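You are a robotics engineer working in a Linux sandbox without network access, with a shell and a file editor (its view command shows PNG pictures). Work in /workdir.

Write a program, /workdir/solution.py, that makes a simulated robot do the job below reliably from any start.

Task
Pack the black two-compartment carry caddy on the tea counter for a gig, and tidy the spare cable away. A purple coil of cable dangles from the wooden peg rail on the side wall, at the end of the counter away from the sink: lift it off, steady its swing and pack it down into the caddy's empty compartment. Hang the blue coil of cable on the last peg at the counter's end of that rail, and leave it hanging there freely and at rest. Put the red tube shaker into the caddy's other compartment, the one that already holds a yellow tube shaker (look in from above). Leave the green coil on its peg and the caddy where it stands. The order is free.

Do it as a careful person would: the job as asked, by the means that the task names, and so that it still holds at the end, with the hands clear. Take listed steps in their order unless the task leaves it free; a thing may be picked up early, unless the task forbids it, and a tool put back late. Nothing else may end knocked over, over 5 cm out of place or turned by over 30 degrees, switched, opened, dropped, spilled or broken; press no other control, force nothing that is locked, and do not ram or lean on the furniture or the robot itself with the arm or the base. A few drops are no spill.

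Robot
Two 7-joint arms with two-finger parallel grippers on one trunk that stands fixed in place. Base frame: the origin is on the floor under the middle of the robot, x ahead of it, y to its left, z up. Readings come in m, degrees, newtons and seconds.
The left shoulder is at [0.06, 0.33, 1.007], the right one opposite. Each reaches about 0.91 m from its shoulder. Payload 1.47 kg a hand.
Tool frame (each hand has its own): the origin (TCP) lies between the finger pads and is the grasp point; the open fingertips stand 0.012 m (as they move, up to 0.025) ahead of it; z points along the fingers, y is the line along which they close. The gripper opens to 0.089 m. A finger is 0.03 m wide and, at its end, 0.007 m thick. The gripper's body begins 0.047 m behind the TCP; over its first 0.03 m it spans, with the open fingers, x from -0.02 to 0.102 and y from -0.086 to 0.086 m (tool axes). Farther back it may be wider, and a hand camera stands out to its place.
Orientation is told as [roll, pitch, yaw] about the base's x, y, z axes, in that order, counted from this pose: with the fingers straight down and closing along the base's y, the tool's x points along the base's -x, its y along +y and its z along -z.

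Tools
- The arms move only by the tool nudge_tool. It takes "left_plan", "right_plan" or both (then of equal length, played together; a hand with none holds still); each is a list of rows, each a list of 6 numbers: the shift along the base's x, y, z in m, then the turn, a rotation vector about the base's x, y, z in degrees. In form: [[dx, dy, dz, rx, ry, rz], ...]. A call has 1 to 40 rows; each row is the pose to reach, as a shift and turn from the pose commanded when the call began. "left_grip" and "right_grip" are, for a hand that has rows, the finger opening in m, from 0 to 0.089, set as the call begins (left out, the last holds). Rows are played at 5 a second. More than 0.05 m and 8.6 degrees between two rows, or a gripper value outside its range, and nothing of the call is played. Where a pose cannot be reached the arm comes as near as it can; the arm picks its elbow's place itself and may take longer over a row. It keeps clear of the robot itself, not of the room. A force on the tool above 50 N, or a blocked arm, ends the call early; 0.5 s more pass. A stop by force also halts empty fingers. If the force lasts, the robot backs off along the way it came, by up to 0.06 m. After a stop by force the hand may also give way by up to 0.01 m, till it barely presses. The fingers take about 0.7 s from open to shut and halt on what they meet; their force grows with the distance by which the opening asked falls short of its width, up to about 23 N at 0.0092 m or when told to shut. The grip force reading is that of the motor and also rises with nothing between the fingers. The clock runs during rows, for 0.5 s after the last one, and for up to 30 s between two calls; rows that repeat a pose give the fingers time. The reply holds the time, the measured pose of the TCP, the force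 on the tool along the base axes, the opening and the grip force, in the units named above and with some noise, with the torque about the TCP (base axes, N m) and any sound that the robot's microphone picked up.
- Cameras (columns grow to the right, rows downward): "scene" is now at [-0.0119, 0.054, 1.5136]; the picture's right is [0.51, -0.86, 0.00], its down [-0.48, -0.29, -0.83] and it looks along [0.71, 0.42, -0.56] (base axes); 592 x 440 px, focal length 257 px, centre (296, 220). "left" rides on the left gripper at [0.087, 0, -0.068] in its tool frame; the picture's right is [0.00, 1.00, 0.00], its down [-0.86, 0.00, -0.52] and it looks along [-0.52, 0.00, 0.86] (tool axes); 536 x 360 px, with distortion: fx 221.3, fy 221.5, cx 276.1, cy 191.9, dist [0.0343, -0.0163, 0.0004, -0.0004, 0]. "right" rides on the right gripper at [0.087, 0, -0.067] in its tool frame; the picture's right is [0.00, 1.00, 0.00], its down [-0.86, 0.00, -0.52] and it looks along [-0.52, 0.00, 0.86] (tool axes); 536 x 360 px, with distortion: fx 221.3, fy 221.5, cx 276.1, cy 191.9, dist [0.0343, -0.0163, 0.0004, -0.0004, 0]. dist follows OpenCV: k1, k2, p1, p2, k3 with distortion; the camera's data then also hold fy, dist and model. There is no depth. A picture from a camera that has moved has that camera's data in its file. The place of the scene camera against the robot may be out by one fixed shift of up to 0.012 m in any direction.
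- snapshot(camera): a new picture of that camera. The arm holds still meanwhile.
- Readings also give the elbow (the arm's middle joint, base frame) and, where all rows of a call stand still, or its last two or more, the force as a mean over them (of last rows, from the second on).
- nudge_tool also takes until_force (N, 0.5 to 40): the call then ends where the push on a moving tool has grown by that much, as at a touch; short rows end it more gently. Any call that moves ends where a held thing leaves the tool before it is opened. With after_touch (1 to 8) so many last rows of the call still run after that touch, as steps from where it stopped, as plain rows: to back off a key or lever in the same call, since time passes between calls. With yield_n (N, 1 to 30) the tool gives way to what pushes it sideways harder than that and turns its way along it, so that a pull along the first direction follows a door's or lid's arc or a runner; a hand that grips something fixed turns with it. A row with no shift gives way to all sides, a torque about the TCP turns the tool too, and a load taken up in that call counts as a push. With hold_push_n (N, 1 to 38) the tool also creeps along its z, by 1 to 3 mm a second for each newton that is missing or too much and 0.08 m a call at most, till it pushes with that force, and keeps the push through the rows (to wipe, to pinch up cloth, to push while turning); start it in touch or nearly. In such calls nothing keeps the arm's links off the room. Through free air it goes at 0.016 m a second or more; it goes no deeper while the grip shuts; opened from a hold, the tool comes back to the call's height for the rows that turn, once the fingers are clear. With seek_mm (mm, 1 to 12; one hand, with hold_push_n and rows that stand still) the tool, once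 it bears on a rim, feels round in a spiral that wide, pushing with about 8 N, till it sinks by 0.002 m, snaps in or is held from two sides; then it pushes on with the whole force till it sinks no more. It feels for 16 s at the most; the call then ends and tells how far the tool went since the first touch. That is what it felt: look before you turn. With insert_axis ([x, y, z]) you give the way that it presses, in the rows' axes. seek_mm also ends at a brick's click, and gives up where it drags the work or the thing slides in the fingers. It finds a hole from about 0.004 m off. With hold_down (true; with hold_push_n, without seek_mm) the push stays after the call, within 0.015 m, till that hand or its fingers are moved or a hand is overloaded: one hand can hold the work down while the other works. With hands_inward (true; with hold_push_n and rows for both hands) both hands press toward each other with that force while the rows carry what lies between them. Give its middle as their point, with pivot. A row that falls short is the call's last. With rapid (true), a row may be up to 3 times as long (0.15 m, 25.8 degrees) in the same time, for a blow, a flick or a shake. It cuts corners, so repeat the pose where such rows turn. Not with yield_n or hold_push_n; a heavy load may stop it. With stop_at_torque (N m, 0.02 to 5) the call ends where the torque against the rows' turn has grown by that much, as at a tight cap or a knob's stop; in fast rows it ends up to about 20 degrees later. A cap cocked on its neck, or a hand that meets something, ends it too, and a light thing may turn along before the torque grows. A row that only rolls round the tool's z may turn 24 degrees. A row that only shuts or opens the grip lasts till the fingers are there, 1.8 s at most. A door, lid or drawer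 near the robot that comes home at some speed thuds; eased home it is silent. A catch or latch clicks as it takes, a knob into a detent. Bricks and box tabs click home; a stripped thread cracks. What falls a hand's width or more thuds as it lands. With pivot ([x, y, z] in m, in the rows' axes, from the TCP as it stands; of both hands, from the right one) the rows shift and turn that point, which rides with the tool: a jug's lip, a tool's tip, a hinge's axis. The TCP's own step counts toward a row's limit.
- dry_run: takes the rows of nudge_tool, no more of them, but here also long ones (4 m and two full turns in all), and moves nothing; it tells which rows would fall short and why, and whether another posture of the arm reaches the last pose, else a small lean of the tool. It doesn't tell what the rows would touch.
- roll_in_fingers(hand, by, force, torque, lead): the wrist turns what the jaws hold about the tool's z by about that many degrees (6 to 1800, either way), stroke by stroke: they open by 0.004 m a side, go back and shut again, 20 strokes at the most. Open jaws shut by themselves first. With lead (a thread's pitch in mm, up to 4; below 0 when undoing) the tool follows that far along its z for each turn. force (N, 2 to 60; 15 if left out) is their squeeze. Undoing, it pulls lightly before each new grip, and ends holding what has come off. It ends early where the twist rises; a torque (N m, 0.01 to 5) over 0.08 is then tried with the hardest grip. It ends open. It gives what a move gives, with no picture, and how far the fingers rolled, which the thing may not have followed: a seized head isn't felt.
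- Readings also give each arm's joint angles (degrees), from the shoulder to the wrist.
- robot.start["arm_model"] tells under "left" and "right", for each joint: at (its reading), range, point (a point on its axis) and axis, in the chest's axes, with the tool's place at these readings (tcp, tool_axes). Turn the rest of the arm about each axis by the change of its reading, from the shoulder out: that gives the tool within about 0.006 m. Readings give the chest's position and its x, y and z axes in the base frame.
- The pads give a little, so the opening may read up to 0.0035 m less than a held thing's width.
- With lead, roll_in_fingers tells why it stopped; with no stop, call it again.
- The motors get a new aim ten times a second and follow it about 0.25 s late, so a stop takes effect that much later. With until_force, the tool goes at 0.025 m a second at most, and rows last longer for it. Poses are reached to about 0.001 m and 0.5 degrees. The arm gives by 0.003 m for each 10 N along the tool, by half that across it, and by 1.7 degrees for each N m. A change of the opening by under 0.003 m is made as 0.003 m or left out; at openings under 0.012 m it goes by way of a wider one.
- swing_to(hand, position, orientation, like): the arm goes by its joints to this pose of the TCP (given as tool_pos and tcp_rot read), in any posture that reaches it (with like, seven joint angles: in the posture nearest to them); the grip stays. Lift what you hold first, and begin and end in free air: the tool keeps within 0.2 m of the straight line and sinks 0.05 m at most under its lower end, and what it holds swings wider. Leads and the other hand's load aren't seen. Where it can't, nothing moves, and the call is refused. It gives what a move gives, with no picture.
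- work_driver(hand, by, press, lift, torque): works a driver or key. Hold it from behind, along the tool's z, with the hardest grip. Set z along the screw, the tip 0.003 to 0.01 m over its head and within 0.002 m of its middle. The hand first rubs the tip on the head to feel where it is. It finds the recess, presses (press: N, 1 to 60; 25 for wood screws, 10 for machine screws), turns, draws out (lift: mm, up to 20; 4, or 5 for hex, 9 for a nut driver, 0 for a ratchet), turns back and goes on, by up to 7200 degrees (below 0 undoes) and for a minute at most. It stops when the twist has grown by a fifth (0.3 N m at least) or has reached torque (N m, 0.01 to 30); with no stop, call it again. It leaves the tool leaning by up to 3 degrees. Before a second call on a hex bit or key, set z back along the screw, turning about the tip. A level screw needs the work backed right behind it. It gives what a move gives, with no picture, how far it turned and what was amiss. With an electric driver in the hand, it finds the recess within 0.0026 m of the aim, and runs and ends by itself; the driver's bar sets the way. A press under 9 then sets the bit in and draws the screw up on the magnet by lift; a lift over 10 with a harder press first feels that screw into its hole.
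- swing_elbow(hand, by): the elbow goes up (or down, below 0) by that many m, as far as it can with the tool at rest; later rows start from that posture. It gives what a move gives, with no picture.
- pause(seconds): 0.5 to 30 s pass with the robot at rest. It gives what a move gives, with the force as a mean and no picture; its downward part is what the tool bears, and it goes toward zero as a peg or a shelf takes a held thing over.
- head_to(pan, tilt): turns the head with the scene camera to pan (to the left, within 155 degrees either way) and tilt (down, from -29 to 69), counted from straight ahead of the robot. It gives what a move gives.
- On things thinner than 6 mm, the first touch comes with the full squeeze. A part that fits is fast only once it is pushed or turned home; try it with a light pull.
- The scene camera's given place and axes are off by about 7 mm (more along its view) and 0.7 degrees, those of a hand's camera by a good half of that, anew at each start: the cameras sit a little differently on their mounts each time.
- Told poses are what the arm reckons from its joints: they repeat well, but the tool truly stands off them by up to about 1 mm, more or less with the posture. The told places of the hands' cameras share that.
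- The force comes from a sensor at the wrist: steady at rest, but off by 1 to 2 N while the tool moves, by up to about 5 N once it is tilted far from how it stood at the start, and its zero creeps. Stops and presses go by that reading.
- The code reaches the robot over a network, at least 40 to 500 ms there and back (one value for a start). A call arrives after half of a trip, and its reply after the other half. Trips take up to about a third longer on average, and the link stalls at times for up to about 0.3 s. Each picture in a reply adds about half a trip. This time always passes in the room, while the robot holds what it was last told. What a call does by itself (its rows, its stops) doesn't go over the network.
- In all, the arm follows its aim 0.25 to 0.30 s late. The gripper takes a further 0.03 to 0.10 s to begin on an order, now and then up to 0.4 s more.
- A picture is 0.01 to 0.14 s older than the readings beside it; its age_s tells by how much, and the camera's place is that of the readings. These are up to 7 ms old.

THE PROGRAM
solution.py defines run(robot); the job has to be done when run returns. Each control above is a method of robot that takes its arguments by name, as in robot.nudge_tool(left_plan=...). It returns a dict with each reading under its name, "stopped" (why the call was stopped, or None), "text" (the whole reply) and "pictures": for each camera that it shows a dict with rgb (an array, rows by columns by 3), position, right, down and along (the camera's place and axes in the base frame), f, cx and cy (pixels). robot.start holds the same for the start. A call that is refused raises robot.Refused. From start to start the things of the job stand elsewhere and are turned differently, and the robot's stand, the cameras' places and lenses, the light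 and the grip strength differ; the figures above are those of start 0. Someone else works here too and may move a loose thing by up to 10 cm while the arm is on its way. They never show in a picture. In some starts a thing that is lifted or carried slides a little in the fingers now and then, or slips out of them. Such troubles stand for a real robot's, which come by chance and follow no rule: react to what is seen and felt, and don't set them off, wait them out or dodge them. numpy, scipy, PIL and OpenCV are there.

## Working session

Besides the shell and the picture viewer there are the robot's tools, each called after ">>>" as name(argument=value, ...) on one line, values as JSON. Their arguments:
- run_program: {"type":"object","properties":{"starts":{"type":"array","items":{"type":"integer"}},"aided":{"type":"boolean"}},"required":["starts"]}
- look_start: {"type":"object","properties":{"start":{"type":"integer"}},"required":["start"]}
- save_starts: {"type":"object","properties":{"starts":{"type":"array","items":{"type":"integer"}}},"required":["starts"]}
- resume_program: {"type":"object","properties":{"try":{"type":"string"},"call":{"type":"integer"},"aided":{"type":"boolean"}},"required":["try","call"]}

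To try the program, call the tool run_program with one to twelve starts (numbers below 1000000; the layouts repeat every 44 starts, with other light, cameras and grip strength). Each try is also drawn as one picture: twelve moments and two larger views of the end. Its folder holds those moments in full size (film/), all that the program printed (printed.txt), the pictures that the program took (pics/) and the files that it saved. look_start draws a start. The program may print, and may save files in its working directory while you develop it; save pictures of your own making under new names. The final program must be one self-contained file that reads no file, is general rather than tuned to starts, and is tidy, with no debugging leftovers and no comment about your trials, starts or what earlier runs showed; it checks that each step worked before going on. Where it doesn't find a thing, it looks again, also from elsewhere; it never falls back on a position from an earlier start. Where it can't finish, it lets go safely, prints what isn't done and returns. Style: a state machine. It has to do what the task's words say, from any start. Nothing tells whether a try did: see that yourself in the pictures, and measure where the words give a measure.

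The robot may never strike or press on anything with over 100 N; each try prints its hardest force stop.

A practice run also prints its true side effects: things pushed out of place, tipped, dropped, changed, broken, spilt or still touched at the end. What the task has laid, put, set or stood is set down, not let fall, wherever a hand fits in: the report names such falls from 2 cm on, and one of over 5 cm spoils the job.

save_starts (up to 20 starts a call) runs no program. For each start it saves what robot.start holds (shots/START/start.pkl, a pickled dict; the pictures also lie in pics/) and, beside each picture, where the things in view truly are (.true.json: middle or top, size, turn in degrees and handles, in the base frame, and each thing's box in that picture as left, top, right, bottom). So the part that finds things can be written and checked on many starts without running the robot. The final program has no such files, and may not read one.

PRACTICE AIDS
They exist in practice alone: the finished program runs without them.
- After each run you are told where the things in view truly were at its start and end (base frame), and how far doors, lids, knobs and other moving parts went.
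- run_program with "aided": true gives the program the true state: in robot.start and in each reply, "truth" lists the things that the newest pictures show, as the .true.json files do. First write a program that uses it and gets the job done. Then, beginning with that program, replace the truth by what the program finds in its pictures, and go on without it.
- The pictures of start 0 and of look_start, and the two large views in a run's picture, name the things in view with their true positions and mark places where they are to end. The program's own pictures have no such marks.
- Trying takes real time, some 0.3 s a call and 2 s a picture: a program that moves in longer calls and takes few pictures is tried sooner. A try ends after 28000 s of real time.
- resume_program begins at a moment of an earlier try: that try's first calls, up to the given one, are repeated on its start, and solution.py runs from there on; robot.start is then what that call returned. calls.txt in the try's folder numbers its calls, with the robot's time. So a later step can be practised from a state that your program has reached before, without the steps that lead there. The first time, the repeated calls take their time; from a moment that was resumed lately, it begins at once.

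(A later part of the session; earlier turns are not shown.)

```bash
cd /workdir/dev; cat p3_world.py
```

```text
# ------------------------------------------------------ shapes of the things

# The room's frame lies on the floor under the last peg: x towards the counter's back, y towards the side wall.
COUNTER_TOP, COUNTER_THICK, COUNTER_FRONT, COUNTER_Y = 0.91, 0.038, 0.108, (-1.9, 0.059)
SINK_X, SINK_Y = (0.198, 0.7), (-1.334, -0.8)
BACK_WALL, SIDE_WALL, TILES_TOP = 0.74, 0.074, 1.315
RAIL_FACE, RAIL_X, RAIL_Z = 0.055, (-0.588, 0.128), (1.3, 1.425)
PEG_PITCH, PEG_RADIUS = 0.23, 0.01
PEG_ROOT, PEG_TIP = np.array([0, RAIL_FACE, 1.365]), np.array([0, -0.048, 1.383])
HUNG_HEIGHT = 1.3          # of the middle of a coil on a peg
SHELF_FRONT, SHELF_LOW = 0.55, 1.395

COILS = ("purple", "blue")
COIL_RADIUS, COIL_HALF_WIDTH, COIL_HALF_THICK = 0.086, 0.009, 0.011
COIL_MIDDLE = 0.083         # radius of the strands' middle line, without the plugs
SHAKER_RADIUS, SHAKER_HALF, SHAKER_CAP = 0.0235, 0.06, 0.003

# The caddy's frame lies on the counter under its middle: y along the divider, x towards the yellow shaker.
CADDY_RIM, CADDY_FOOT = np.array([0.13, 0.18]), np.array([0.114, 0.164])
CADDY_HEIGHT, CADDY_FLOOR, CADDY_CORNER = 0.118, 0.004, 0.03
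DIVIDER_HEIGHT, DIVIDER_FLAT = 0.21, 0.11

# The coffee machine's frame lies on the counter under its middle, and the kettle's under its axis.
KETTLE_PROFILE = ((0.072, 0.025), (0.062, 0.195))
MACHINE_BLOCKS = np.array([[[-0.07, -0.068, 0], [0.165, 0.068, 0.132]], [[-0.151, -0.068, 0.132], [0.165, 0.068, 0.225]]])


def machine_boxes(machine):
    return [box(machine, [-0.16, -0.068, 0], [0.165, 0.068, 0.225], 0.01), box(machine, [-0.14, -0.075, 0.2], [0, 0.075, 0.245])]


def kettle_boxes(kettle):
    return [box(kettle, [-0.08, -0.08, 0], [0.08, 0.08, 0.235], 0.08), box(kettle, [-0.018, -0.14, 0.03], [0.018, 0.1, 0.21]),
            box(kettle, [-0.11, -0.065, 0], [-0.06, -0.03, 0.048])]


def furniture(room, counter):
    """The walls, the shelves and what stands by the sink, the rail with the green coil; and the counter, if asked."""
    boxes = [box(room, [-2, SIDE_WALL, 0], [1, 0.3, 2.5]),
             box(room, [BACK_WALL, -2.5, 0], [1, 0.3, 2.5]),
             box(room, [COUNTER_FRONT - 0.02, COUNTER_Y[0], 0], [BACK_WALL, SIDE_WALL, COUNTER_TOP - 0.06]),
             box(room, [SHELF_FRONT, COUNTER_Y[0], SHELF_LOW - 0.02], [BACK_WALL, SIDE_WALL, 2.2]),
             box(room, [0.53, COUNTER_Y[0], COUNTER_TOP], [BACK_WALL, SIDE_WALL, COUNTER_TOP + 0.12]),
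             box(room, [0.35, COUNTER_Y[0], COUNTER_TOP], [BACK_WALL, -0.9, COUNTER_TOP + 0.4]),
             box(room, [0.28, SIDE_WALL - 0.025, 1.41], [0.55, SIDE_WALL, 1.8]),
             box(room, [RAIL_X[0], RAIL_FACE, RAIL_Z[0]], [RAIL_X[1], SIDE_WALL, RAIL_Z[1]]),
             box(room @ pose([-2 * PEG_PITCH, 0, 0]), [-0.105, 0.02, 1.19], [0.105, SIDE_WALL, 1.41])]
    for k in range(3):
        place = room @ pose(PEG_ROOT - k * PEG_PITCH * X, frame(PEG_TIP - PEG_ROOT, X))
        boxes.append(box(place, [-PEG_RADIUS, -PEG_RADIUS, 0], [PEG_RADIUS, PEG_RADIUS, 0.103], PEG_RADIUS))
    return boxes + [box(room, [COUNTER_FRONT, COUNTER_Y[0], 0], [BACK_WALL, SIDE_WALL, COUNTER_TOP])] * counter


def trunk(chest):
    return [box(chest, [-0.18, -0.47, -0.33], [0.19, 0.47, -0.265]),
            box(chest, [-0.125, -0.035, -0.3], [-0.055, 0.035, 0.5], 0.035),
            box(chest, [-0.17, -0.1, 0.42], [0.03, 0.1, 0.6], 0.1)]


def caddy_boxes(caddy):
    boxes = [box(caddy, [-0.004, -CADDY_RIM[1], 0], [0.004, CADDY_RIM[1], CADDY_HEIGHT]),
             box(caddy, [-0.005, -DIVIDER_FLAT, 0], [0.005, DIVIDER_FLAT, DIVIDER_HEIGHT])]
    for s in (1, -1):
        for out, along, k in ((s * X, Y, 0), (s * Y, X, 1)):
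            rise = (CADDY_RIM[k] - CADDY_FOOT[k]) * out + CADDY_HEIGHT * Z
            wall = caddy @ pose((CADDY_FOOT[k] - 0.003) * out, frame(rise, along))
            half = CADDY_RIM[1 - k] - 0.008
            boxes.append(box(wall, [-half, -0.003, 0], [half, 0.003, np.linalg.norm(rise)]))
        slope = s * (DIVIDER_FLAT - CADDY_RIM[1]) * Y + (DIVIDER_HEIGHT - CADDY_HEIGHT) * Z
        edge = caddy @ pose(s * CADDY_RIM[1] * Y + CADDY_HEIGHT * Z, frame(slope, s * X))
        boxes.append(box(edge, [-0.005, -0.06, 0], [0.005, 0, np.linalg.norm(slope)]))
    return boxes


def shaker_boxes(shaker):
    size = np.array([SHAKER_RADIUS, SHAKER_RADIUS, SHAKER_HALF])
    return [box(shaker, -size, size, SHAKER_RADIUS)]


def thing_balls(name, place):
    if name in COILS:
        return np.column_stack([apply(place, turn(Z, np.arange(0, 360, 15)) @ (COIL_RADIUS * X)), np.full(24, 0.014)])
    return np.column_stack([apply(place, np.outer(np.linspace(-1, 1, 5) * (SHAKER_HALF - 0.018), Z)), np.full(5, SHAKER_RADIUS)])


def leaning(foot, top, along):
    """A coil that stands in the caddy's empty compartment, its foot and its top so far from the divider."""
    up = np.array([foot - top, 0, np.sqrt((2 * COIL_RADIUS) ** 2 - (foot - top) ** 2)])
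    return pose(np.array([-foot, along, CADDY_FLOOR + COIL_HALF_THICK]) + up / 2, frame(np.cross(Y, up), up))


# ------------------------------------------------------- grasps and landings

# A grasp is the tool's pose in the frame of a thing. Coils and shakers are round, so any spin about their z will do.
# A way is a short row of tool poses that begins in free air, leads to where the fingers work, and leaves again.
COIL_OPENING, SHAKER_OPENING = 0.052, 0.082
COIL_RELEASE, SHAKER_RELEASE = 0.044, 0.056
SPINS = np.arange(0.0, 360.0, 15.0)
FACES = (np.eye(4), pose(rotation=turn(X, 180)))


def coil_grasp(tilt, flip, lead):
    """One finger inside the coil and one outside; the tips pass its middle plane by lead."""
    z = turn(X, -tilt) @ Z
    corner = fingertip(0.024) * z[2] + 0.015 * abs(z[1])
    return pose(COIL_RADIUS * X + (lead - corner) * Z, frame(z, flip * np.cross(X, z)))


def shaker_grasp(tilt, flip, depth):
    """The fingers on both sides of the shaker, so far under its top."""
    z = turn(Y, -tilt) @ -Z
    return pose((SHAKER_HALF - depth) * Z, frame(z, flip * np.cross(Y, z)))


def spun(things, grasp):
    spins = np.array([pose(rotation=r) @ grasp for r in turn(Z, SPINS)])
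    return (np.reshape(things, (-1, 1, 4, 4)) @ spins).reshape(-1, 4, 4)


def moved(tools, by=(0, 0, 0), back=0.0):
    out = tools.copy()
    out[:, :3, 3] += np.asarray(by) - back * tools[:, :3, 2]
    return out


def tightness(gap, least, wanted=0.02):
    """What a free distance costs: nothing from wanted on, and endlessly much under the least."""
    return np.where(gap > least, 2.5 * (1 - np.clip(gap / wanted, 0, 1)) ** 2, np.inf)


class Choices:
    """The cheapest of some ways, from parts of ways and their costs; the fingers work at pose number work."""

    def __init__(self, parts, work=0, most=120):
        ways, costs = (np.concatenate(column) for column in zip(*parts))
        best = np.argsort(costs)[:min(most, np.isfinite(costs).sum())]
        self.ways, self.costs, self.work = ways[best], costs[best], work


def unhooking(planner, room, coil, grasp):
    """Ways to take a hanging coil: in along the fingers, up off the peg, and out past its tip."""
    tools, out = spun(coil, grasp), -room[:3, 1]
    clear = (apply(room, PEG_TIP) - coil[:3, 3]) @ out + 0.05
    ways = np.stack([moved(tools, back=0.09), tools, moved(tools, 0.03 * Z + 0.012 * out),
                     moved(tools, 0.055 * Z + clear * out)], axis=1)
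    gap = planner.gaps(ways, hand_balls(COIL_OPENING, tips=False))
    tips = planner.gaps(ways[:, :2], hand_balls(COIL_OPENING))
    height = (tools[:, 2, 3] - coil[2, 3]) / COIL_RADIUS
    costs = tightness(gap, 0.006) + tightness(tips, 0, 0.012) + 0.5 * np.maximum(-height - 0.3, 0)
    return Choices([(ways, np.where(height < 0.8, costs, np.inf))], 1)


def lifting(planner, name, thing, grasp):
    """Ways to take a thing up from where it stands or lies; the counter's top isn't among the obstacles."""
    tools = spun([thing @ face for face in FACES], grasp)
    hand, load = hand_balls(COIL_OPENING if name in COILS else SHAKER_OPENING), thing_balls(name, np.linalg.inv(grasp))
    tools = tools[((carried(tools, hand)[:, :, 2] - hand[:, 3]).min(axis=1) > COUNTER_TOP - 0.002) & (tools[:, 2, 2] < 0.2)]
    level, along, parts = tools[:, :3, 2] * [1, 1, 0], planner.obstacles.gap_along, []
    for start, rise in ((moved(tools, 0.015 * Z, back=0.08), 0.07), (moved(tools, 0.06 * Z, back=0.04), 0.07),
                        (moved(tools, 0.1 * Z), 0.14)):
        ways = np.stack([start, moved(tools, back=0.035), tools, moved(tools, 0.02 * Z),
                         moved(tools, rise * Z - 0.03 * level)], axis=1)
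        gap = planner.gaps(ways, hand)
        ways, gap = ways[gap > 0], gap[gap > 0]
        gap = np.minimum(gap, along(ways[:, :1], hand) - HAND_ROOM + 0.004)
        free = along(ways[:, 3:], load) - np.minimum(along(ways[:, 2:3], load), 0.015)
        parts.append((ways, tightness(gap, 0.003, 0.025) + tightness(free + 0.02, 0.012) + 0.05 * len(parts)))
    return Choices(parts, 2, 40)


def hanging(planner, room, grasp):
    """Ways to hang a held coil: over the peg's tip, down onto the peg, and back along the fingers."""
    seat = PEG_ROOT + 0.33 * (PEG_TIP - PEG_ROOT)
    coil = room @ pose([*seat[:2], HUNG_HEIGHT], frame(Y, Z))
    tools, out = spun(coil, grasp), -room[:3, 1]
    ways = np.stack([moved(tools, 0.055 * Z + 0.12 * out), moved(tools, 0.03 * Z), tools, moved(tools, back=0.09)], axis=1)
    height = (tools[:, 2, 3] - coil[2, 3]) / COIL_RADIUS
    costs = tightness(planner.gaps(ways, hand_balls(COIL_OPENING)), 0.006) + 0.5 * np.maximum(-height, 0)
    return Choices([(ways, np.where(height < 0.8, costs, np.inf))], 2)


def packing(planner, caddy, grasp):
    """Ways to stand a held coil in the empty compartment, best leaning towards the divider as it will rest."""
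    parts = []
    for foot, top, cost in ((0.083, 0.04, 0.0), (0.078, 0.055, 0.2), (0.04, 0.075, 0.8), (0.034, 0.115, 1.0)):
        for along in (0.0, 0.035, -0.035):
            coil = caddy @ leaning(foot, top, along)
            tools = spun([coil @ face for face in FACES], grasp)
            tools = tools[tools[:, 2, 3] > coil[2, 3] + 0.01]
            ways = np.stack([moved(tools, 0.15 * Z), moved(tools, 0.03 * Z), tools, moved(tools, 0.01 * Z, back=0.08)], axis=1)
            low = 1 - (tools[:, 2, 3] - coil[2, 3]) / COIL_RADIUS
            parts.append((ways, cost + 4 * abs(along) + 0.5 * low + tightness(planner.gaps(ways, hand_balls(COIL_RELEASE)), 0.005)))
    return Choices(parts, 2)


def stowing(planner, places, costs, grasp):
    """Ways to stand a held shaker at one of the places in the caddy.

    An upright hand doesn't reach far when it is high, so the shaker may come in leaning towards the shoulder.
    """
    hand, load = hand_balls(SHAKER_RELEASE), thing_balls("red", np.linalg.inv(grasp))
    tools, costs = spun(places, grasp), np.repeat(costs, len(SPINS))
    low = np.stack([moved(tools, 0.03 * Z), tools], axis=1)
    first = Choices([(np.arange(len(tools)), costs + tightness(planner.gaps(low, hand), 0.004))], most=40).ways
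    tools, costs, parts = tools[first], costs[first], []
    middles = (tools @ np.linalg.inv(grasp))[:, :3, 3]
    axes = np.cross(Z, unit((planner.arm.shoulder - middles) * [1, 1, 0]))
    for lean, swing in ((0, 0), (12, 0), (22, 0), (18, 40), (18, -40)):
        above = []
        for rise, share in ((COUNTER_TOP + CADDY_HEIGHT + SHAKER_HALF + 0.028 - middles[:, 2], 1), (np.full(len(tools), 0.08), 0.4)):
            tilt = Rotation.from_rotvec(share * lean * axes @ turn(Z, swing), degrees=True).as_matrix().reshape(-1, 3, 3)
            above.append(np.array([pose(middle + up * Z, r) @ pose(-middle) @ tool
                                   for middle, up, r, tool in zip(middles, rise, tilt, tools)]).reshape(-1, 4, 4))
        way_in = [*above, moved(tools, 0.03 * Z)]
        ways = np.stack([*way_in, tools, *way_in[::-1]], axis=1)
        gap = np.minimum(planner.gaps(ways[:, :4], hand), planner.gaps(ways[:, :3], load) + 0.005)
        parts.append((ways, costs + 0.008 * lean + tightness(gap, 0.004)))
    return Choices(parts, 3)


def setting(planner, name, places, costs, grasp):
    """Ways to set a held thing down at one of the places on the counter."""
    hand = hand_balls(COIL_RELEASE if name in COILS else SHAKER_RELEASE)
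    tools, costs = spun([place @ face for place in places for face in FACES], grasp), np.repeat(costs, len(FACES) * len(SPINS))
    clear = (carried(tools, hand)[:, :, 2] - hand[:, 3]).min(axis=1) > COUNTER_TOP - 0.006
    ways = np.stack([moved(tools, 0.07 * Z), moved(tools, 0.025 * Z), tools, moved(tools, 0.055 * Z, back=0.03)], axis=1)
    use = clear & (tools[:, 2, 2] < 0.2)
    return Choices([(ways[use], costs[use] + tightness(planner.gaps(ways[use], hand), 0.005))], 2)


def vantages(planner, camera, target, towards, across, distance):
    """Poses from which a hand's camera sees the target from about the given direction and distance."""
    random, count = np.random.default_rng(3), 400
    directions = unit(unit(towards) + random.normal(0, 0.25, (count, 3)))
    distances = distance * random.uniform(0.85, 1.2, count)
    rolls = random.choice([0, 180], count) + random.normal(0, 25, count)
    tools = np.array([pose(target + d * far, frame(-d, across) @ turn(Z, roll) @ turn(X, -10)) @ np.linalg.inv(camera)
                      for d, far, roll in zip(directions, distances, rolls)])[:, None]
    costs = 8 * (1 - directions @ unit(towards)) + np.abs(distances / distance - 1) + np.sin(np.radians(rolls)) ** 2
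    return Choices([(tools, costs + tightness(planner.gaps(tools, hand_balls(MAX_OPENING)), 0.03, 0.05))])


def parkings(planner, zone):
    """Poses for an idle hand: near its own shoulder, in free air, and far from where the work is."""
    random, count = np.random.default_rng(4), 300
    places = planner.arm.shoulder + random.uniform([0.1, -0.25, 0.05], [0.4, 0.25, 0.35], (count, 3))
    spins = Rotation.from_rotvec(random.normal(0, [15, 25, 30], (count, 3)), degrees=True).as_matrix()
    tools = np.array([pose(place, spin @ TOOL_DOWN) for place, spin in zip(places, spins)])[:, None]
    hand = hand_balls(MAX_OPENING)
    away = zone.gap(carried(tools[:, 0], hand), hand[:, 3], 0.2)
    return Choices([(tools, tightness(planner.gaps(tools, hand), 0.03, 0.05) + tightness(away, -1, 0.2))])
```

```bash
cd /workdir/dev; cat p4_see.py
```

```text
# ------------------------------------------------------------------ seeing

GRAZING = 0.2               # a surface seen at a smaller cosine mirrors its surroundings


def within(value, limits):
    return (value > limits[0]) & (value < limits[1])


def ramp(value, none, full):
    return np.clip((value - none) / (full - none), 0, 1)


def smoothed(rgb):
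    return cv2.GaussianBlur(np.asarray(rgb, np.float32), (0, 0), 0.6) + 3


def white_balance(rgb):
    """The gains for red, green and blue that make the greyish parts of a picture grey."""
    sample = smoothed(rgb)[::3, ::3].reshape(-1, 3)
    sample = np.log(sample[(sample.min(axis=1) > 25) & (sample.max(axis=1) < 245)])
    tints, cast = sample - sample.mean(axis=1, keepdims=True), np.zeros(3, np.float32)
    for radius in (0.28, 0.18, 0.12):
        grey = tints[np.linalg.norm(tints - cast, axis=1) < radius]
        if len(grey) > 300:
            cast = np.median(grey, axis=0)
    return np.exp(-cast)


def evidence(rgb, gains):
    """For each surface, how much each pixel speaks for it (up to 1) or against it (down to -1)."""
    hue, saturation, value = cv2.split(cv2.cvtColor(smoothed(rgb) * gains, cv2.COLOR_RGB2HSV))

    def tint(middle, width, least):
        return (ramp(np.abs(wrap(hue - middle)), width + 4, width - 2) * ramp(saturation, least - 0.05, least + 0.05)
                * ramp(saturation * value, 3, 8))

    def strands(mask):
        return cv2.morphologyEx(mask, cv2.MORPH_CLOSE, cv2.getStructuringElement(cv2.MORPH_ELLIPSE, (5, 5)))

    yellow = tint(47, 7, 0.55)
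    wood, teal, red = tint(31, 12, 0.21) * (1 - yellow), tint(187, 15, 0.17), tint(2, 11, 0.48)
    purple, blue = strands(tint(272, 20, 0.22)), strands(tint(223, 17, 0.22))
    plain = np.clip(1 - wood - teal - red - yellow - purple - blue, 0, 1)
    light = value / np.clip(np.percentile(value, 90), 110, 190)
    bright, behind = plain * ramp(light, 0.45, 0.65), wood + teal + red
    maps = {"wood": wood - 0.35 * bright - teal, "teal": teal - 0.35 * bright - wood, "plain": plain - behind,
            "bright": bright - behind, "dark": plain * (2 * ramp(light, 0.42, 0.26) - 1)}
    for name, mask in (("machine", red), ("purple", purple), ("blue", blue)):
        maps[name] = 2 * mask - 1 + 0.75 * (plain - bright)
    maps["yellow"] = 1.25 * tint(46, 11, 0.42) - 0.25 - 0.75 * bright
    return maps


class View:
    """One picture: where it was taken from, and what its pixels show where the robot doesn't hide them."""

    def __init__(self, camera, picture, gains, robot_balls):
        self.trust = 0.3 if camera == "scene" else 1.0
        self.position = np.array(picture["position"], float)
        self.axes = np.array([picture["right"], picture["down"], picture["along"]], float)
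        self.lens = np.array([[picture["f"], 0, picture["cx"]], [0, picture.get("fy", picture["f"]), picture["cy"]], [0, 0, 1]])
        rgb = np.asarray(picture["rgb"], np.uint8)
        self.size = rgb.shape[1::-1]
        source = cv2.initUndistortRectifyMap(self.lens, np.array(picture.get("dist", [0.0] * 5), float), None,
                                             self.lens, self.size, cv2.CV_32FC1)
        inside = cv2.remap(np.ones(rgb.shape[:2], np.float32), *source, cv2.INTER_LINEAR)
        if camera != "scene":
            inside[-len(inside) // 14:] = 0         # the gripper's own body
        self.free = inside * (1 - self.covered(robot_balls))
        self.maps = evidence(cv2.remap(rgb, *source, cv2.INTER_LINEAR, borderMode=cv2.BORDER_REPLICATE), gains)
        self.sight, self.cache = None, {}

    def rays(self, u, v):
        return unit(np.stack([u, v, np.ones_like(u)], axis=-1) @ np.linalg.inv(self.lens).T @ self.axes)

    def coarse_rays(self, every):
        return self.rays(*np.meshgrid(*[(np.arange(n // every) + 0.5) * n / (n // every) - 0.5 for n in self.size]))

    def distances(self, rays, boxes):
        """How far each ray goes before it meets one of the boxes."""
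        nearest = np.full(rays.shape[:2], 9, np.float32)
        for place, half, _ in boxes:
            eye, enter, leave = apply(np.linalg.inv(place), self.position), 0, 9
            for k in range(3):
                along = np.float32(rays @ place[:3, k]) + np.float32(1e-7)
                a, b = np.float32(-half[k] - eye[k]) / along, np.float32(half[k] - eye[k]) / along
                enter, leave = np.maximum(enter, np.minimum(a, b)), np.minimum(leave, np.maximum(a, b))
            nearest = np.where(enter < leave, np.minimum(nearest, enter), nearest)
        return cv2.resize(nearest, self.size, interpolation=cv2.INTER_NEAREST)

    def set_scene(self, room, machine, caddy):
        """Works out what the room, the coffee machine and the caddy (boxes) put behind things and in front of them.

        The caddy, the kettle and a shaker's cap show by what they hide; red before the coffee machine tells nothing.
        """
        rays, maps = self.coarse_rays(2), self.maps
        on_wood, on_tiles = room_surfaces(self.position, rays.reshape(-1, 3).T, stand_in(room)[None])
        known = cv2.resize(cv2.erode(np.float32(on_wood | on_tiles).reshape(rays.shape[:2]), np.ones((3, 3))), self.size)
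        maps["caddy"] = known * maps["plain"] + (1 - known) * np.minimum(maps["plain"], 0.4 * maps["dark"])
        maps["kettle"] = known * maps["bright"]
        to_caddy, to_machine = self.distances(rays, caddy), self.distances(rays, machine)
        maps["cap"] = np.minimum(np.minimum(maps["plain"], maps["dark"] + 0.5), 0.5 * known * cv2.erode(np.float32(to_caddy > 5), np.ones((9, 9))))
        swollen = [(place, half + 0.012, rounding) for place, half, rounding in machine]
        maps["red"] = np.minimum(maps["machine"], np.float32(self.distances(rays, swollen) > 5))
        self.sight, self.cache = np.minimum(to_caddy, to_machine), {}

    def covered(self, balls):
        """The pixels that lie on some of the balls."""
        rays = self.coarse_rays(4)
        towards = balls[:, :3] - self.position
        distance = np.linalg.norm(towards, axis=1)
        apart = distance > balls[:, 3] + 0.015
        cosines = np.sqrt(1 - (balls[apart, 3] / distance[apart]) ** 2)
        hit = (rays.astype(np.float32) @ unit(towards[apart]).T.astype(np.float32) > cosines).any(axis=2)
        return cv2.resize(hit.astype(np.float32), self.size)

    def blurred(self, surface, pixels):
        """The evidence for a surface (None: whether anything can be seen), blurred by about so many pixels."""
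        level = int(np.clip(np.round(2 * np.log2(max(pixels, 0.5))), -1, 9))
        if (surface, level) not in self.cache:
            image = self.free * (1 if surface is None else self.maps[surface])
            self.cache[surface, level] = cv2.GaussianBlur(image.astype(np.float32), (0, 0), 2 ** (level / 2),
                                                          borderType=cv2.BORDER_CONSTANT)
        return self.cache[surface, level]

    def weigh(self, shape, poses, blur=0.0, seen=False):
        """For each pose, the evidence summed over the solid angle of the shape; or the solid angle that is in sight."""
        relative = poses[:, :3, 3] - self.position
        matrix = (self.axes @ poses[:, :3, :3]).astype(np.float32)
        offset = (relative @ self.axes.T).astype(np.float32)[:, :, None]
        eye = -np.einsum("ni,nij->nj", relative, poses[:, :3, :3]).astype(np.float32)
        distance = max(np.median(np.linalg.norm(relative, axis=1)), 0.1)
        pixels = self.lens[0, 0] * max(blur, 0.45 * shape.spacing) / distance
        total = np.zeros(len(poses))
        for surface, points, areas in shape.parts:
            u, v, far = self.project(matrix @ points + offset)
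            facing = (eye @ areas - np.sum(points * areas, axis=0)) / far
            counts = facing > GRAZING * np.linalg.norm(areas, axis=0)
            if shape.loose:
                counts &= far < cv2.remap(self.sight, u, v, cv2.INTER_NEAREST) + 0.015
            image = self.blurred(None if seen else surface, pixels)
            total += np.sum(counts * facing / (far * far) * cv2.remap(image, u, v, cv2.INTER_LINEAR), axis=1)
        return total

    def project(self, points):
        """Columns, rows and distances of sets of points in the camera's axes; what is behind it falls outside."""
        (fx, _, cx), (_, fy, cy), _ = self.lens.astype(np.float32)
        x, y, z = points.transpose(1, 0, 2)
        depth = np.maximum(z, 0.02)
        return np.where(z > 0.02, fx * x / depth + cx, np.float32(-9)), fy * y / depth + cy, np.sqrt(x * x + y * y + depth * depth)

    def whole(self, shape, place):
        """What weigh would give for the shape's solid angle if nothing of it were hidden."""
        eye, angle = apply(np.linalg.inv(place), self.position)[:, None], 1e-9
        for _, points, areas in shape.parts:
            angle += np.sum(np.maximum(np.sum((eye - points) * areas, axis=0), 0) / np.linalg.norm(eye - points, axis=0) ** 3)
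        return angle


def climb(score, start, spread, rounds=14, width=48):
    """The parameters near start that score best, by an evolution strategy; and their score."""
    random = np.random.default_rng(1)
    mean, scatter = np.array(start, float), np.diag(np.square(spread))
    weights = np.log(width / 4 + 0.5) - np.log(np.arange(1, width // 4 + 1))
    weights /= weights.sum()
    for _ in range(rounds):
        steps = random.multivariate_normal(np.zeros(len(mean)), scatter, width, method="eigh") * (np.array(spread) > 0)
        best = steps[np.argsort(-score(mean + steps))[:len(weights)]]
        mean, scatter = mean + weights @ best, 0.35 * scatter + 0.65 * best.T @ (weights[:, None] * best)
    return mean, score(mean[None])[0]


def peaks(trials, values, count, apart):
    """Which are the best trials that differ from each other by more than apart in some parameter."""
    chosen = []
    for i in np.argsort(-values)[:400]:
        if len(chosen) < count and all((np.abs(trials[i] - trials[k]) > apart).any() for k in chosen):
            chosen.append(i)
    return chosen


def grid(*ranges):
    return np.stack(np.meshgrid(*[np.arange(*r) for r in ranges], indexing="ij"), axis=-1).reshape(-1, len(ranges))


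def room_surfaces(origin, rays, stands):
    """Which rays end on wood and which on tiles if the robot stands in the room at x, y, turned by some degrees."""
    (px, py, oz), (rx, ry, dz), stands = (np.asarray(a, np.float32) for a in (origin, rays, stands))
    c, s = np.cos(np.radians(stands[:, 2:])), np.sin(np.radians(stands[:, 2:]))
    ox, oy = stands[:, :1] + c * px - s * py, stands[:, 1:2] + s * px + c * py
    dx, dy = c * rx - s * ry, s * rx + c * ry
    t = (RAIL_FACE - oy) / np.maximum(dy, 1e-4)
    rail = within(ox + t * dx, RAIL_X) & within(oz + t * dz, RAIL_Z)
    top, under = ((level - oz) / np.minimum(dz, -1e-4) for level in (COUNTER_TOP, COUNTER_TOP - COUNTER_THICK))
    t = np.maximum(top, (COUNTER_FRONT - ox) / np.maximum(dx, 1e-4) * (ox + top * dx < COUNTER_FRONT))
    x, y = ox + t * dx, oy + t * dy
    counter = (t < under) & within(x, (COUNTER_FRONT - 0.001, BACK_WALL)) & within(y, COUNTER_Y)
    sink = within(x, SINK_X) & within(y, SINK_Y)
    t = (BACK_WALL - ox) / np.maximum(dx, 1e-4)
    return rail | (counter & ~sink), within(oy + t * dy, COUNTER_Y) & within(oz + t * dz, (COUNTER_TOP, TILES_TOP))


def room_agreement(samples, stands):
    total = 0
    for origin, rays, wood, teal in samples:
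        on_wood, on_tiles = room_surfaces(origin, rays, stands)
        total = total + on_wood @ wood + on_tiles @ teal
    return total


def stand_in(room):
    inverse = np.linalg.inv(room)
    return np.array([inverse[0, 3], inverse[1, 3], np.degrees(np.arctan2(inverse[1, 0], inverse[0, 0]))])


def room_samples(views, count, borders):
    """Rays of pixels with their evidence for wood and tiles: from all over the pictures, or from near colour borders."""
    random, samples = np.random.default_rng(2), []
    for view in views:
        wood, teal = view.blurred("wood", 0.7), view.blurred("teal", 0.7)
        chance = view.free.astype(float) + 1e-9
        if borders:
            edges = np.abs(wood - view.blurred("wood", 8)) + np.abs(teal - view.blurred("teal", 8))
            chance *= 0.03 + (cv2.GaussianBlur(edges, (0, 0), 3) > 0.15)
        v, u = np.unravel_index(random.choice(chance.size, count, p=chance.ravel() / chance.sum()), chance.shape)
        weight = (view.trust if borders else 1) * chance.mean() / np.maximum(chance[v, u], 0.03) / count
        samples.append((view.position, view.rays(u, v).T, np.float32(weight * wood[v, u]), np.float32(weight * teal[v, u])))
    return samples


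def find_room(views, near=None):
    """The room's pose, and which share of the wood and tiles in the pictures it accounts for."""
    samples = room_samples(views, 900, False)
    if near is None:
        stands = grid((-1.0, 0.01, 0.125), (-1.45, -0.19, 0.125), (-180, 180, 15))
        values = np.concatenate([room_agreement(samples, part) for part in np.array_split(stands, 8)])
        stand = max((climb(lambda p: room_agreement(samples, p), start, [0.06, 0.06, 6], 10)
                     for start in stands[peaks(stands, values, 5, [0.2, 0.2, 20])]), key=lambda found: found[1])[0]
    else:
        stand = stand_in(near)
    fine = room_samples(views, 5000, True)
    stand = climb(lambda p: room_agreement(fine, p), stand, [0.015, 0.015, 1.2])[0]
    coloured = sum(np.maximum(wood, 0).sum() + np.maximum(teal, 0).sum() for _, _, wood, teal in samples)
    share = room_agreement(samples, stand[None])[0] / max(coloured, 0.05)
    return np.linalg.inv(pose([stand[0], stand[1], 0], turn(Z, stand[2]))), share


def outline(half_x, half_y, corner, height, count, shift=0.0):
    """Evenly spaced points round a level rectangle with rounded corners, the first one repeated at the end."""
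    angles = np.radians(np.concatenate([np.linspace(k, k + 90, 9) for k in (0, 90, 180, 270)] + [[360]]))
    signs = np.repeat([[1, 1], [-1, 1], [-1, -1], [1, -1], [1, 1]], [9, 9, 9, 9, 1], axis=0)
    dense = signs * [half_x - corner, half_y - corner] + corner * np.column_stack([np.cos(angles), np.sin(angles)])
    run = np.concatenate([[0], np.cumsum(np.linalg.norm(np.diff(dense, axis=0), axis=1) + 1e-9)])
    x, y = (np.interp(np.linspace(0, run[-1], count + 1), run, dense[:, k]) for k in (0, 1))
    return np.column_stack([x + shift, y, np.full(count + 1, height)])


class Shape:
    """The surface of a thing as small patches. Each part is a surface's name and its outlines from the bottom up."""

    def __init__(self, spacing, *parts, loose=False):
        self.spacing, self.loose, self.parts = spacing, loose, []
        for surface, levels in parts:
            count = max(12, int(max(4 * (level[0] + level[1]) - 1.7 * level[2] for level in levels) / spacing))
            lines = [outline(*level[:4], count, *level[4:]) for level in levels]
            mesh = np.concatenate([np.linspace(a, b, int(np.ceil(np.linalg.norm(b - a, axis=1).mean() / spacing)), False)
                                   for a, b in zip(lines, lines[1:])] + [lines[-1][None]])
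            points = (mesh[1:, 1:] + mesh[1:, :-1] + mesh[:-1, 1:] + mesh[:-1, :-1]) / 4
            areas = np.cross(mesh[1:, 1:] - mesh[:-1, :-1], mesh[1:, :-1] - mesh[:-1, 1:]) / 2
            self.parts.append((surface, np.float32(points.reshape(-1, 3).T), np.float32(areas.reshape(-1, 3).T)))


def round_levels(*profile):
    return [(radius, radius, radius, height) for radius, height in profile]


def coil_shape(colour):
    angles = np.radians(np.arange(0, 361, 45))
    profile = zip(COIL_RADIUS + COIL_HALF_WIDTH * np.cos(angles), COIL_HALF_THICK * np.sin(angles))
    return Shape(0.012, (colour, round_levels(*profile)), loose=True)


def shaker_shape(colour, caps):
    r, neck = SHAKER_RADIUS, SHAKER_HALF - SHAKER_CAP
    ends = [("cap", round_levels((0, -SHAKER_HALF), (r, -SHAKER_HALF), (r, -neck))),
            ("cap", round_levels((r, neck), (r, SHAKER_HALF), (0, SHAKER_HALF)))]
    return Shape(0.008, (colour, round_levels((r, -neck), (r, neck))), *ends * caps, loose=True)


def caddy_shape(spacing):
    tub = [(*CADDY_FOOT, 0.02, 0), (*CADDY_RIM, CADDY_CORNER, CADDY_HEIGHT), (0, CADDY_RIM[1] - CADDY_RIM[0], 0, CADDY_HEIGHT)]
    return Shape(spacing, ("caddy", tub))


def machine_shape():
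    body, head = MACHINE_BLOCKS
    return Shape(0.02, ("machine", [(*(high - low)[:2] / 2, 0.015, height, (low + high)[0] / 2)
                                    for low, high in (body, head) for height in (low[2], high[2])]
                        + [(0.1, 0, 0, head[1][2])]))


def kettle_shape():
    return Shape(0.015, ("kettle", round_levels(*KETTLE_PROFILE)))


def varied(base, changes):
    """Poses that are shifted and turned (degrees) from a base pose, in its own axes."""
    out = np.tile(np.eye(4), (len(changes), 1, 1))
    out[:, :3, 3], out[:, :3, :3] = changes[:, :3], Rotation.from_rotvec(changes[:, 3:], degrees=True).as_matrix()
    return base @ out


def support(views, shape, poses, blur=0.0):
    return sum(view.trust * view.weigh(shape, poses, blur) for view in views)


class Sighting:
    """A shape at a pose: its score in some views, how well it fits them (-1 to 1), and which share of it shows."""

    def __init__(self, views, shape, place):
        self.pose, self.score = place, support(views, shape, place[None])[0]
        seen = [view.weigh(shape, place[None], seen=True)[0] for view in views]
        self.fit = self.score / max(sum(view.trust * part for view, part in zip(views, seen)), 1e-6)
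        self.shown = max(part / view.whole(shape, place) for part, view in zip(seen, views))


def refine(views, shape, guess, spread, about=None):
    """The best sighting near a guess; spread tells how far it may be off along and about its own axes, or those given."""
    spread, about = np.array(spread, float), guess if about is None else about
    rest = np.linalg.inv(about) @ guess
    reach = spread[:3].max()
    tether = 0.002 * max(view.trust * view.weigh(shape, guess[None], seen=True)[0] for view in views) + 1e-6
    change = np.zeros(6)
    for blur, scale in ((0.6 * reach, 1), (0, 0.3)) if reach > 0.008 else ((0, 1),):
        change = climb(lambda p: support(views, shape, varied(about, p) @ rest, blur) - tether * np.sum((p / (spread + 1e-6)) ** 4, axis=1),
                       change, scale * spread, 4 + 2 * np.count_nonzero(spread))[0]
    return Sighting(views, shape, varied(about, change[None])[0] @ rest)


def search(views, shape, guesses, spread, count=2):
    """The best sighting of a shape near any of many guesses."""
    reach = max(spread[:3])
    values = np.concatenate([support(views, shape, part, 0.6 * reach) for part in np.array_split(guesses, len(guesses) // 400 + 1)])
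    marks = np.column_stack([guesses[:, :3, 3], 0.1 * np.abs(guesses[:, :3, 0]), 0.1 * np.abs(guesses[:, :3, 2])])
    return max((refine(views, shape, guesses[i], spread) for i in peaks(marks, values, count, 3 * reach)),
               key=lambda sighting: sighting.score)


def trace_coil(view, colour, guess):
    """The pose of a held coil whose middle line runs best along its strands; None if it doesn't run along them."""
    strands = cv2.morphologyEx(np.uint8(view.maps[colour] > 0.2), cv2.MORPH_CLOSE, np.ones((7, 7))) | (view.free < 0.5)
    inside = np.minimum(cv2.distanceTransform(strands, cv2.DIST_L2, 5), 400)
    outside = np.minimum(cv2.distanceTransform(1 - strands, cv2.DIST_L2, 5), 400)
    depth = np.float32(inside - outside) / view.lens[0, 0]
    ring = (turn(Z, np.arange(0, 360, 4)) @ (COIL_MIDDLE * X) - COIL_MIDDLE * X).T
    pinch, spread = guess @ pose(COIL_MIDDLE * X), np.array([0.002, 0.002, 0.006, 8, 6, 0])

    def score(changes):
        poses = varied(pinch, changes)
        u, v, far = view.project(np.float32(view.axes @ (poses[:, :3, :3] @ ring + poses[:, :3, 3:] - view.position[:, None])))
        seen = cv2.remap(view.free, u, v, cv2.INTER_LINEAR)
        deep = np.clip(far * cv2.remap(np.float32(depth), u, v, cv2.INTER_LINEAR), -0.03, 0.006)
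        return np.sum(deep * seen, axis=1) / (seen.sum(axis=1) + 3) - 5e-5 * np.sum((changes / (spread + 1e-9)) ** 2, axis=1)

    change, value = climb(score, np.zeros(6), spread, 20)
    return varied(pinch, change[None])[0] @ pose(-COIL_MIDDLE * X) if value > 0.001 else None
```

```bash
cd /workdir/dev; cat p5_body.py p6_scene.py
```

```text
# ------------------------------------------------------------------ moving

HANDS = ("left", "right")


class Stuck(Exception):
    """A step didn't work; the text tells what was seen or felt."""


class Body:
    """The robot's latest readings, and its simple moves."""

    def __init__(self, robot):
        self.robot, self.readings = robot, robot.start
        self.chest = pose(robot.start["chest position"], np.array(robot.start["chest axes"]).T)
        self.arms = {hand: Arm(hand, robot.start["arm_model"][hand], self.chest) for hand in HANDS}
        self.gains = {camera: white_balance(picture["rgb"]) for camera, picture in robot.start["pictures"].items()}
        self.cameras = {}
        for hand in HANDS:
            picture = robot.start["pictures"][hand]
            camera = pose(picture["position"], np.array([picture["right"], picture["down"], picture["along"]]).T)
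            self.cameras[hand] = np.linalg.inv(self.tool(hand)) @ camera

    def call(self, control, **arguments):
        try:
            self.readings = getattr(self.robot, control)(**arguments)
        except self.robot.Refused as refusal:
            raise Stuck(f"{control} was refused: {refusal}")
        return self.readings["stopped"]

    def tool(self, hand):
        rotation = Rotation.from_euler("xyz", self.readings[hand + "_tcp_rot"], degrees=True).as_matrix()
        return pose(self.readings[hand + "_tool_pos"], rotation @ TOOL_DOWN)

    def joints(self, hand):
        return np.array(self.readings[hand + "_joint angles"], float)

    def opening(self, hand):
        return float(np.clip(self.readings[hand + "_opening"], 0, MAX_OPENING))

    def force(self, hand):
        return np.array(self.readings[hand + "_ft_force"], float)

    def balls(self, hand, arm_margin, hand_margin):
        arm, shape = self.arms[hand], hand_balls(self.opening(hand))
        centres = np.concatenate([arm_centres(arm, arm.links(self.joints(hand)))[0], apply(self.tool(hand), shape[:, :3])])
        return np.column_stack([centres, np.concatenate([ARM_BALLS[:, 4] + arm_margin, shape[:, 3] + hand_margin])])

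    def view(self, camera, picture=None):
        picture = picture or self.robot.snapshot(camera=camera)["pictures"][camera]
        return View(camera, picture, self.gains[camera], np.concatenate([self.balls(hand, 0.012, 0.004) for hand in HANDS]))

    def face(self, point):
        """Turns the head to a point."""
        x, y, z = point - np.array(self.robot.start["pictures"]["scene"]["position"]) * Z
        self.call("head_to", pan=float(np.clip(np.degrees(np.arctan2(y, x)), -150, 150)),
                  tilt=float(np.clip(np.degrees(np.arctan2(-z, np.hypot(x, y))), -25, 65)))

    def move(self, hand, target, step=0.025, **options):
        """A straight move that starts and ends softly; gives why it was stopped, if it was."""
        shift, spin = difference(self.tool(hand), target)
        length = max(np.linalg.norm(shift) / step, np.linalg.norm(spin) / min(200 * step, 5.5))
        if length > 36:
            halfway = between(self.tool(hand), target, np.linalg.norm(shift) / 1.5 + 1e-6, np.linalg.norm(spin) / 1.5 + 1e-6)[0]
            return self.move(hand, halfway, step, **options) or self.move(hand, target, step, **options)
        count = int(np.ceil(length)) + 2
        speeds = np.minimum(np.minimum(np.arange(count), np.arange(count)[::-1]) + 1, 3)
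        rows = np.outer(np.cumsum(speeds) / speeds.sum(), np.concatenate([shift, spin]))
        return self.call("nudge_tool", **{hand + "_plan": rows.tolist()}, **options)

    def grip(self, hand, opening):
        self.call("nudge_tool", **{hand + "_plan": [[0.0] * 6] * 4, hand + "_grip": float(opening)})

    def travel(self, hand, choices, obstacles, load=()):
        """Takes the hand to the start of one of the ways; gives that way up to where the fingers work, and the rest."""
        shape = np.concatenate([hand_balls(self.opening(hand)), np.reshape(load, (-1, 4))])
        planner, escapes = Planner(self.arms[hand], obstacles, shape), 0
        if not np.isfinite(planner.price(choices, 500)):
            raise Stuck(f"the {hand} arm can't work there")
        for _ in range(8):
            steps, which = planner.route(self.joints(hand), choices.ways, choices.costs) or (None, None)
            if steps is None:
                out, escapes = planner.escape(self.joints(hand)), escapes + 1
                if out is None or escapes > 2 or self.move(hand, out, until_force=10):
                    raise Stuck(f"the {hand} arm has no free way there")
                continue
            while steps:
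                step = steps.pop(0)
                if isinstance(step, float):
                    stopped = self.call("swing_elbow", hand=hand, by=step + 0.003 * float(np.sign(step)))
                else:
                    stopped = self.move(hand, step)
                if stopped:
                    raise Stuck(stopped)
                if not planner.holds(self.joints(hand), steps, choices.ways[which]):
                    break
            else:
                return np.split(choices.ways[which], [choices.work + 1])
        raise Stuck(f"the {hand} arm doesn't take the postures that were planned")


# ---------------------------------------------------- what is known of the room

LEVEL = (0.012, 0.012, 0, 0, 0, 0)


def alike(a, b):
    """Whether two poses of a round thing are nearly the same."""
    return np.linalg.norm(a[:3, 3] - b[:3, 3]) < 0.03 and abs(a[:3, 2] @ b[:3, 2]) > 0.95


class Scene:
    """Where the room and the things in it were last seen; None stands for not found."""

    def __init__(self, room):
        self.room = room
        self.caddy = self.machine = self.kettle = self.yellow = None
        self.things = {"purple": None, "blue": None, "red": None}
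        self.shapes = {name: coil_shape(name) for name in COILS}
        self.shapes.update(red=shaker_shape("red", True), yellow=shaker_shape("yellow", False), machine=machine_shape(),
                           kettle=kettle_shape(), caddy=caddy_shape(0.012), rough_caddy=caddy_shape(0.03))

    def prepare(self, views):
        machine = [] if self.machine is None else [box(self.machine, *corners) for corners in MACHINE_BLOCKS]
        caddy = [] if self.caddy is None else caddy_boxes(self.caddy) + [box(self.caddy, [*-CADDY_FOOT, -0.001], [*CADDY_FOOT, 0])]
        for view in views:
            view.set_scene(self.room, machine, caddy)
        return views

    def on_counter(self, step, x=(0.13, 0.66), y=(-0.8, 0.05), turns=(0,), own=np.eye(4)):
        """Poses all over a part of the counter's top."""
        return np.array([self.room @ pose([*spot, COUNTER_TOP], turn(Z, degrees)) @ own
                         for spot in grid((*x, step), (*y, step)) for degrees in turns])

    def find_fixtures(self, views):
        """Finds the coffee machine, the kettle, the caddy and the yellow shaker in it."""
        self.prepare(views)
        for name in ("machine", "kettle"):
            found = search(views, self.shapes[name], self.on_counter(0.025, x=(0.4, 0.66)), LEVEL)
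            if found.fit > 0.1 and found.shown > 0.2:
                setattr(self, name, found.pose)
        self.find_caddy(views)

    def find_caddy(self, views):
        guesses = self.on_counter(0.04, x=(0.16, 0.6), y=(-0.85, -0.05), turns=range(0, 180, 15))
        found = search(views, self.shapes["rough_caddy"], guesses, (0.02, 0.02, 0, 0, 0, 6), 3)
        for spread in ((0.008, 0.008, 0, 0, 0, 4), (0.005, 0.005, 0, 0, 0, 1.5)):
            found = refine(views, self.shapes["caddy"], found.pose, spread)
        self.caddy = self.yellow = None
        if found.fit < 0.4 or found.shown < 0.5:
            return
        self.caddy = found.pose
        self.prepare(views)
        guesses = np.array([self.caddy @ pose([x, y, CADDY_FLOOR + SHAKER_HALF])
                            for x, y in grid((-0.09, 0.091, 0.015), (-0.135, 0.136, 0.015)) if abs(x) > 0.025])
        found = search(views, self.shapes["yellow"], guesses, (0.008, 0.008, 0, 0, 0, 0))
        across = apply(np.linalg.inv(self.caddy), found.pose[:3, 3])[0]
        if found.fit > 0.1 and 0.02 < abs(across) < CADDY_RIM[0]:
            self.yellow = found.pose
            self.caddy = self.caddy @ pose(rotation=turn(Z, 0 if across > 0 else 180))

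    def rests(self, name):
        """The ways in which a thing can rest: for each, guesses at its pose and how far they may be off."""
        if name == "red":
            lying = pose(SHAKER_RADIUS * Z, frame(X, Z))
            return [(self.on_counter(0.02, own=pose(SHAKER_HALF * Z)), LEVEL),
                    (self.on_counter(0.03, turns=range(0, 360, 30), own=lying), (0, 0.015, 0.015, 12, 0, 0))]
        hung = np.array([self.room @ pose([0, y, HUNG_HEIGHT], frame(Y, Z)) for y in (0.04, 0.015, -0.01, -0.035)])
        rests = [(self.on_counter(0.02, own=pose(COIL_HALF_THICK * Z, frame(-Z, X))), LEVEL), (hung, (0.005, 0.008, 0.01, 1, 1, 0))]
        if self.caddy is not None:
            packed = [self.caddy @ pose(rotation=turn(Z, degrees)) @ leaning(foot, top, along) for degrees in (0, 180)
                      for foot, top in ((0.085, 0.02), (0.06, 0.02), (0.025, 0.15)) for along in (-0.06, -0.03, 0, 0.03, 0.06)]
            rests.append((np.array(packed), (0.004, 0.012, 0.012, 4, 4, 0)))
        return rests

    def locate(self, name, views):
        """The best sighting of a loose thing, or None."""
        shape = self.shapes[name]
        found = [search(views, shape, guesses, spread) for guesses, spread in self.rests(name)]
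        best = max(found, key=lambda sighting: sighting.score * (1 if sighting is found[0] else 0.8))
        return best if best.fit > 0.1 and best.shown > 0.25 else None

    def update(self, views, names):
        """Takes over where the views show these things; forgets those that are plainly gone from their place."""
        self.prepare(views)
        for name in names:
            found, old = self.locate(name, views), self.things[name]
            was = None if old is None else Sighting(views, self.shapes[name], old)
            if found and (was is None or (was.shown > 0.25 and was.fit < 0)
                          or (found.shown > 0.5 and (alike(old, found.pose) or was.fit < 0.5 * found.fit))):
                self.things[name] = found.pose
            elif was and was.shown > 0.5 and was.fit < -0.1:
                self.things[name] = None

    def hangs(self, name):
        """Whether a coil hangs on the last peg."""
        if name not in COILS or self.things[name] is None:
            return False
        place = np.linalg.inv(self.room) @ self.things[name]
        x, y, z = place[:3, 3]
        return abs(x) < 0.045 and PEG_TIP[1] < y < SIDE_WALL and abs(z - HUNG_HEIGHT) < 0.035 and abs(place[2, 2]) < 0.3

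    def is_done(self, name):
        if name == "blue":
            return self.hangs(name)
        if self.things[name] is None or self.yellow is None:
            return False
        x, y, z = (np.linalg.inv(self.caddy) @ self.things[name])[:3, 3]
        across = x if name == "red" else -x
        return 0.01 < across < CADDY_RIM[0] and abs(y) < CADDY_RIM[1] and z < (0.085 if name == "red" else 0.115)

    def obstacles(self, others, without=None, counter=True):
        """All that is to be kept clear of; where something hasn't been found, all of its part of the counter."""
        boxes, balls = furniture(self.room, counter) + others.boxes, [others.balls]
        if self.caddy is None:
            boxes.append(box(self.room, [0.06, -0.85, 0.9], [BACK_WALL, SIDE_WALL, 1.15]))
        else:
            boxes += caddy_boxes(self.caddy)
        if self.machine is None or self.kettle is None:
            boxes.append(box(self.room, [0.44, -0.85, 0.9], [BACK_WALL, SIDE_WALL, 1.16]))
        for place, make in ((self.machine, machine_boxes), (self.kettle, kettle_boxes), (self.yellow, shaker_boxes)):
            boxes += [] if place is None else make(place)
        for name, place in self.things.items():
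            if name != without and place is not None:
                if name in COILS:
                    balls.append(thing_balls(name, place))
                else:
                    boxes += shaker_boxes(place)
        if without != "purple" and self.things["purple"] is None:
            boxes.append(box(self.room, [-0.105, 0.02, 1.19], [0.105, SIDE_WALL, 1.41]))
        return Obstacles(boxes, np.concatenate(balls))

    def free_places(self, name, obstacles, origin, shoulder):
        """Where on the bare counter a thing from origin can be set down in easy reach, and what each place costs."""
        own = pose(COIL_HALF_THICK * Z, frame(-Z, X)) if name in COILS else pose(SHAKER_HALF * Z)
        edge = COIL_RADIUS + 0.005 if name in COILS else 0.07
        places = self.on_counter(0.025, x=(COUNTER_FRONT + edge, 0.45), y=(SINK_Y[1] + edge, COUNTER_Y[1] - edge), own=own)
        balls, middles = thing_balls(name, np.eye(4)), places[:, :3, 3]
        costs = (tightness(obstacles.gap(carried(places, balls), balls[:, 3]), 0.008, 0.08) + 2 * np.linalg.norm(middles - origin, axis=1)
                 + 12 * np.maximum(np.abs(np.linalg.norm(middles - shoulder, axis=1) - 0.48) - 0.12, 0))
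        best = [i for i in peaks(middles, -costs, 8, 0.04) if np.isfinite(costs[i])]
        return places[best], costs[best] - costs.min(where=np.isfinite(costs), initial=9)

    def shaker_places(self):
        """Where the red shaker can stand in the yellow one's compartment, and what each place costs.

        The places a little above the floor are for where the hand doesn't fit in any deeper.
        """
        spots = np.array([[x, y, z] for x in (0.055, 0.065, 0.073, 0.08) for y in np.linspace(-0.126, 0.126, 13) for z in (0, 0.014, 0.028, 0.04)])
        places = np.array([self.caddy @ pose(spot + (CADDY_FLOOR + SHAKER_HALF) * Z) for spot in spots])
        apart = np.linalg.norm(places[:, :2, 3] - self.yellow[:2, 3], axis=1)
        costs = (15 * np.abs(spots[:, 0] - 0.062) + 0.15 * (np.abs(spots[:, 1]) > 0.11) + 90 * spots[:, 2]
                 + tightness(apart - 0.05, 0.02, 0.1))
        return places[np.isfinite(costs)], costs[np.isfinite(costs)]
```

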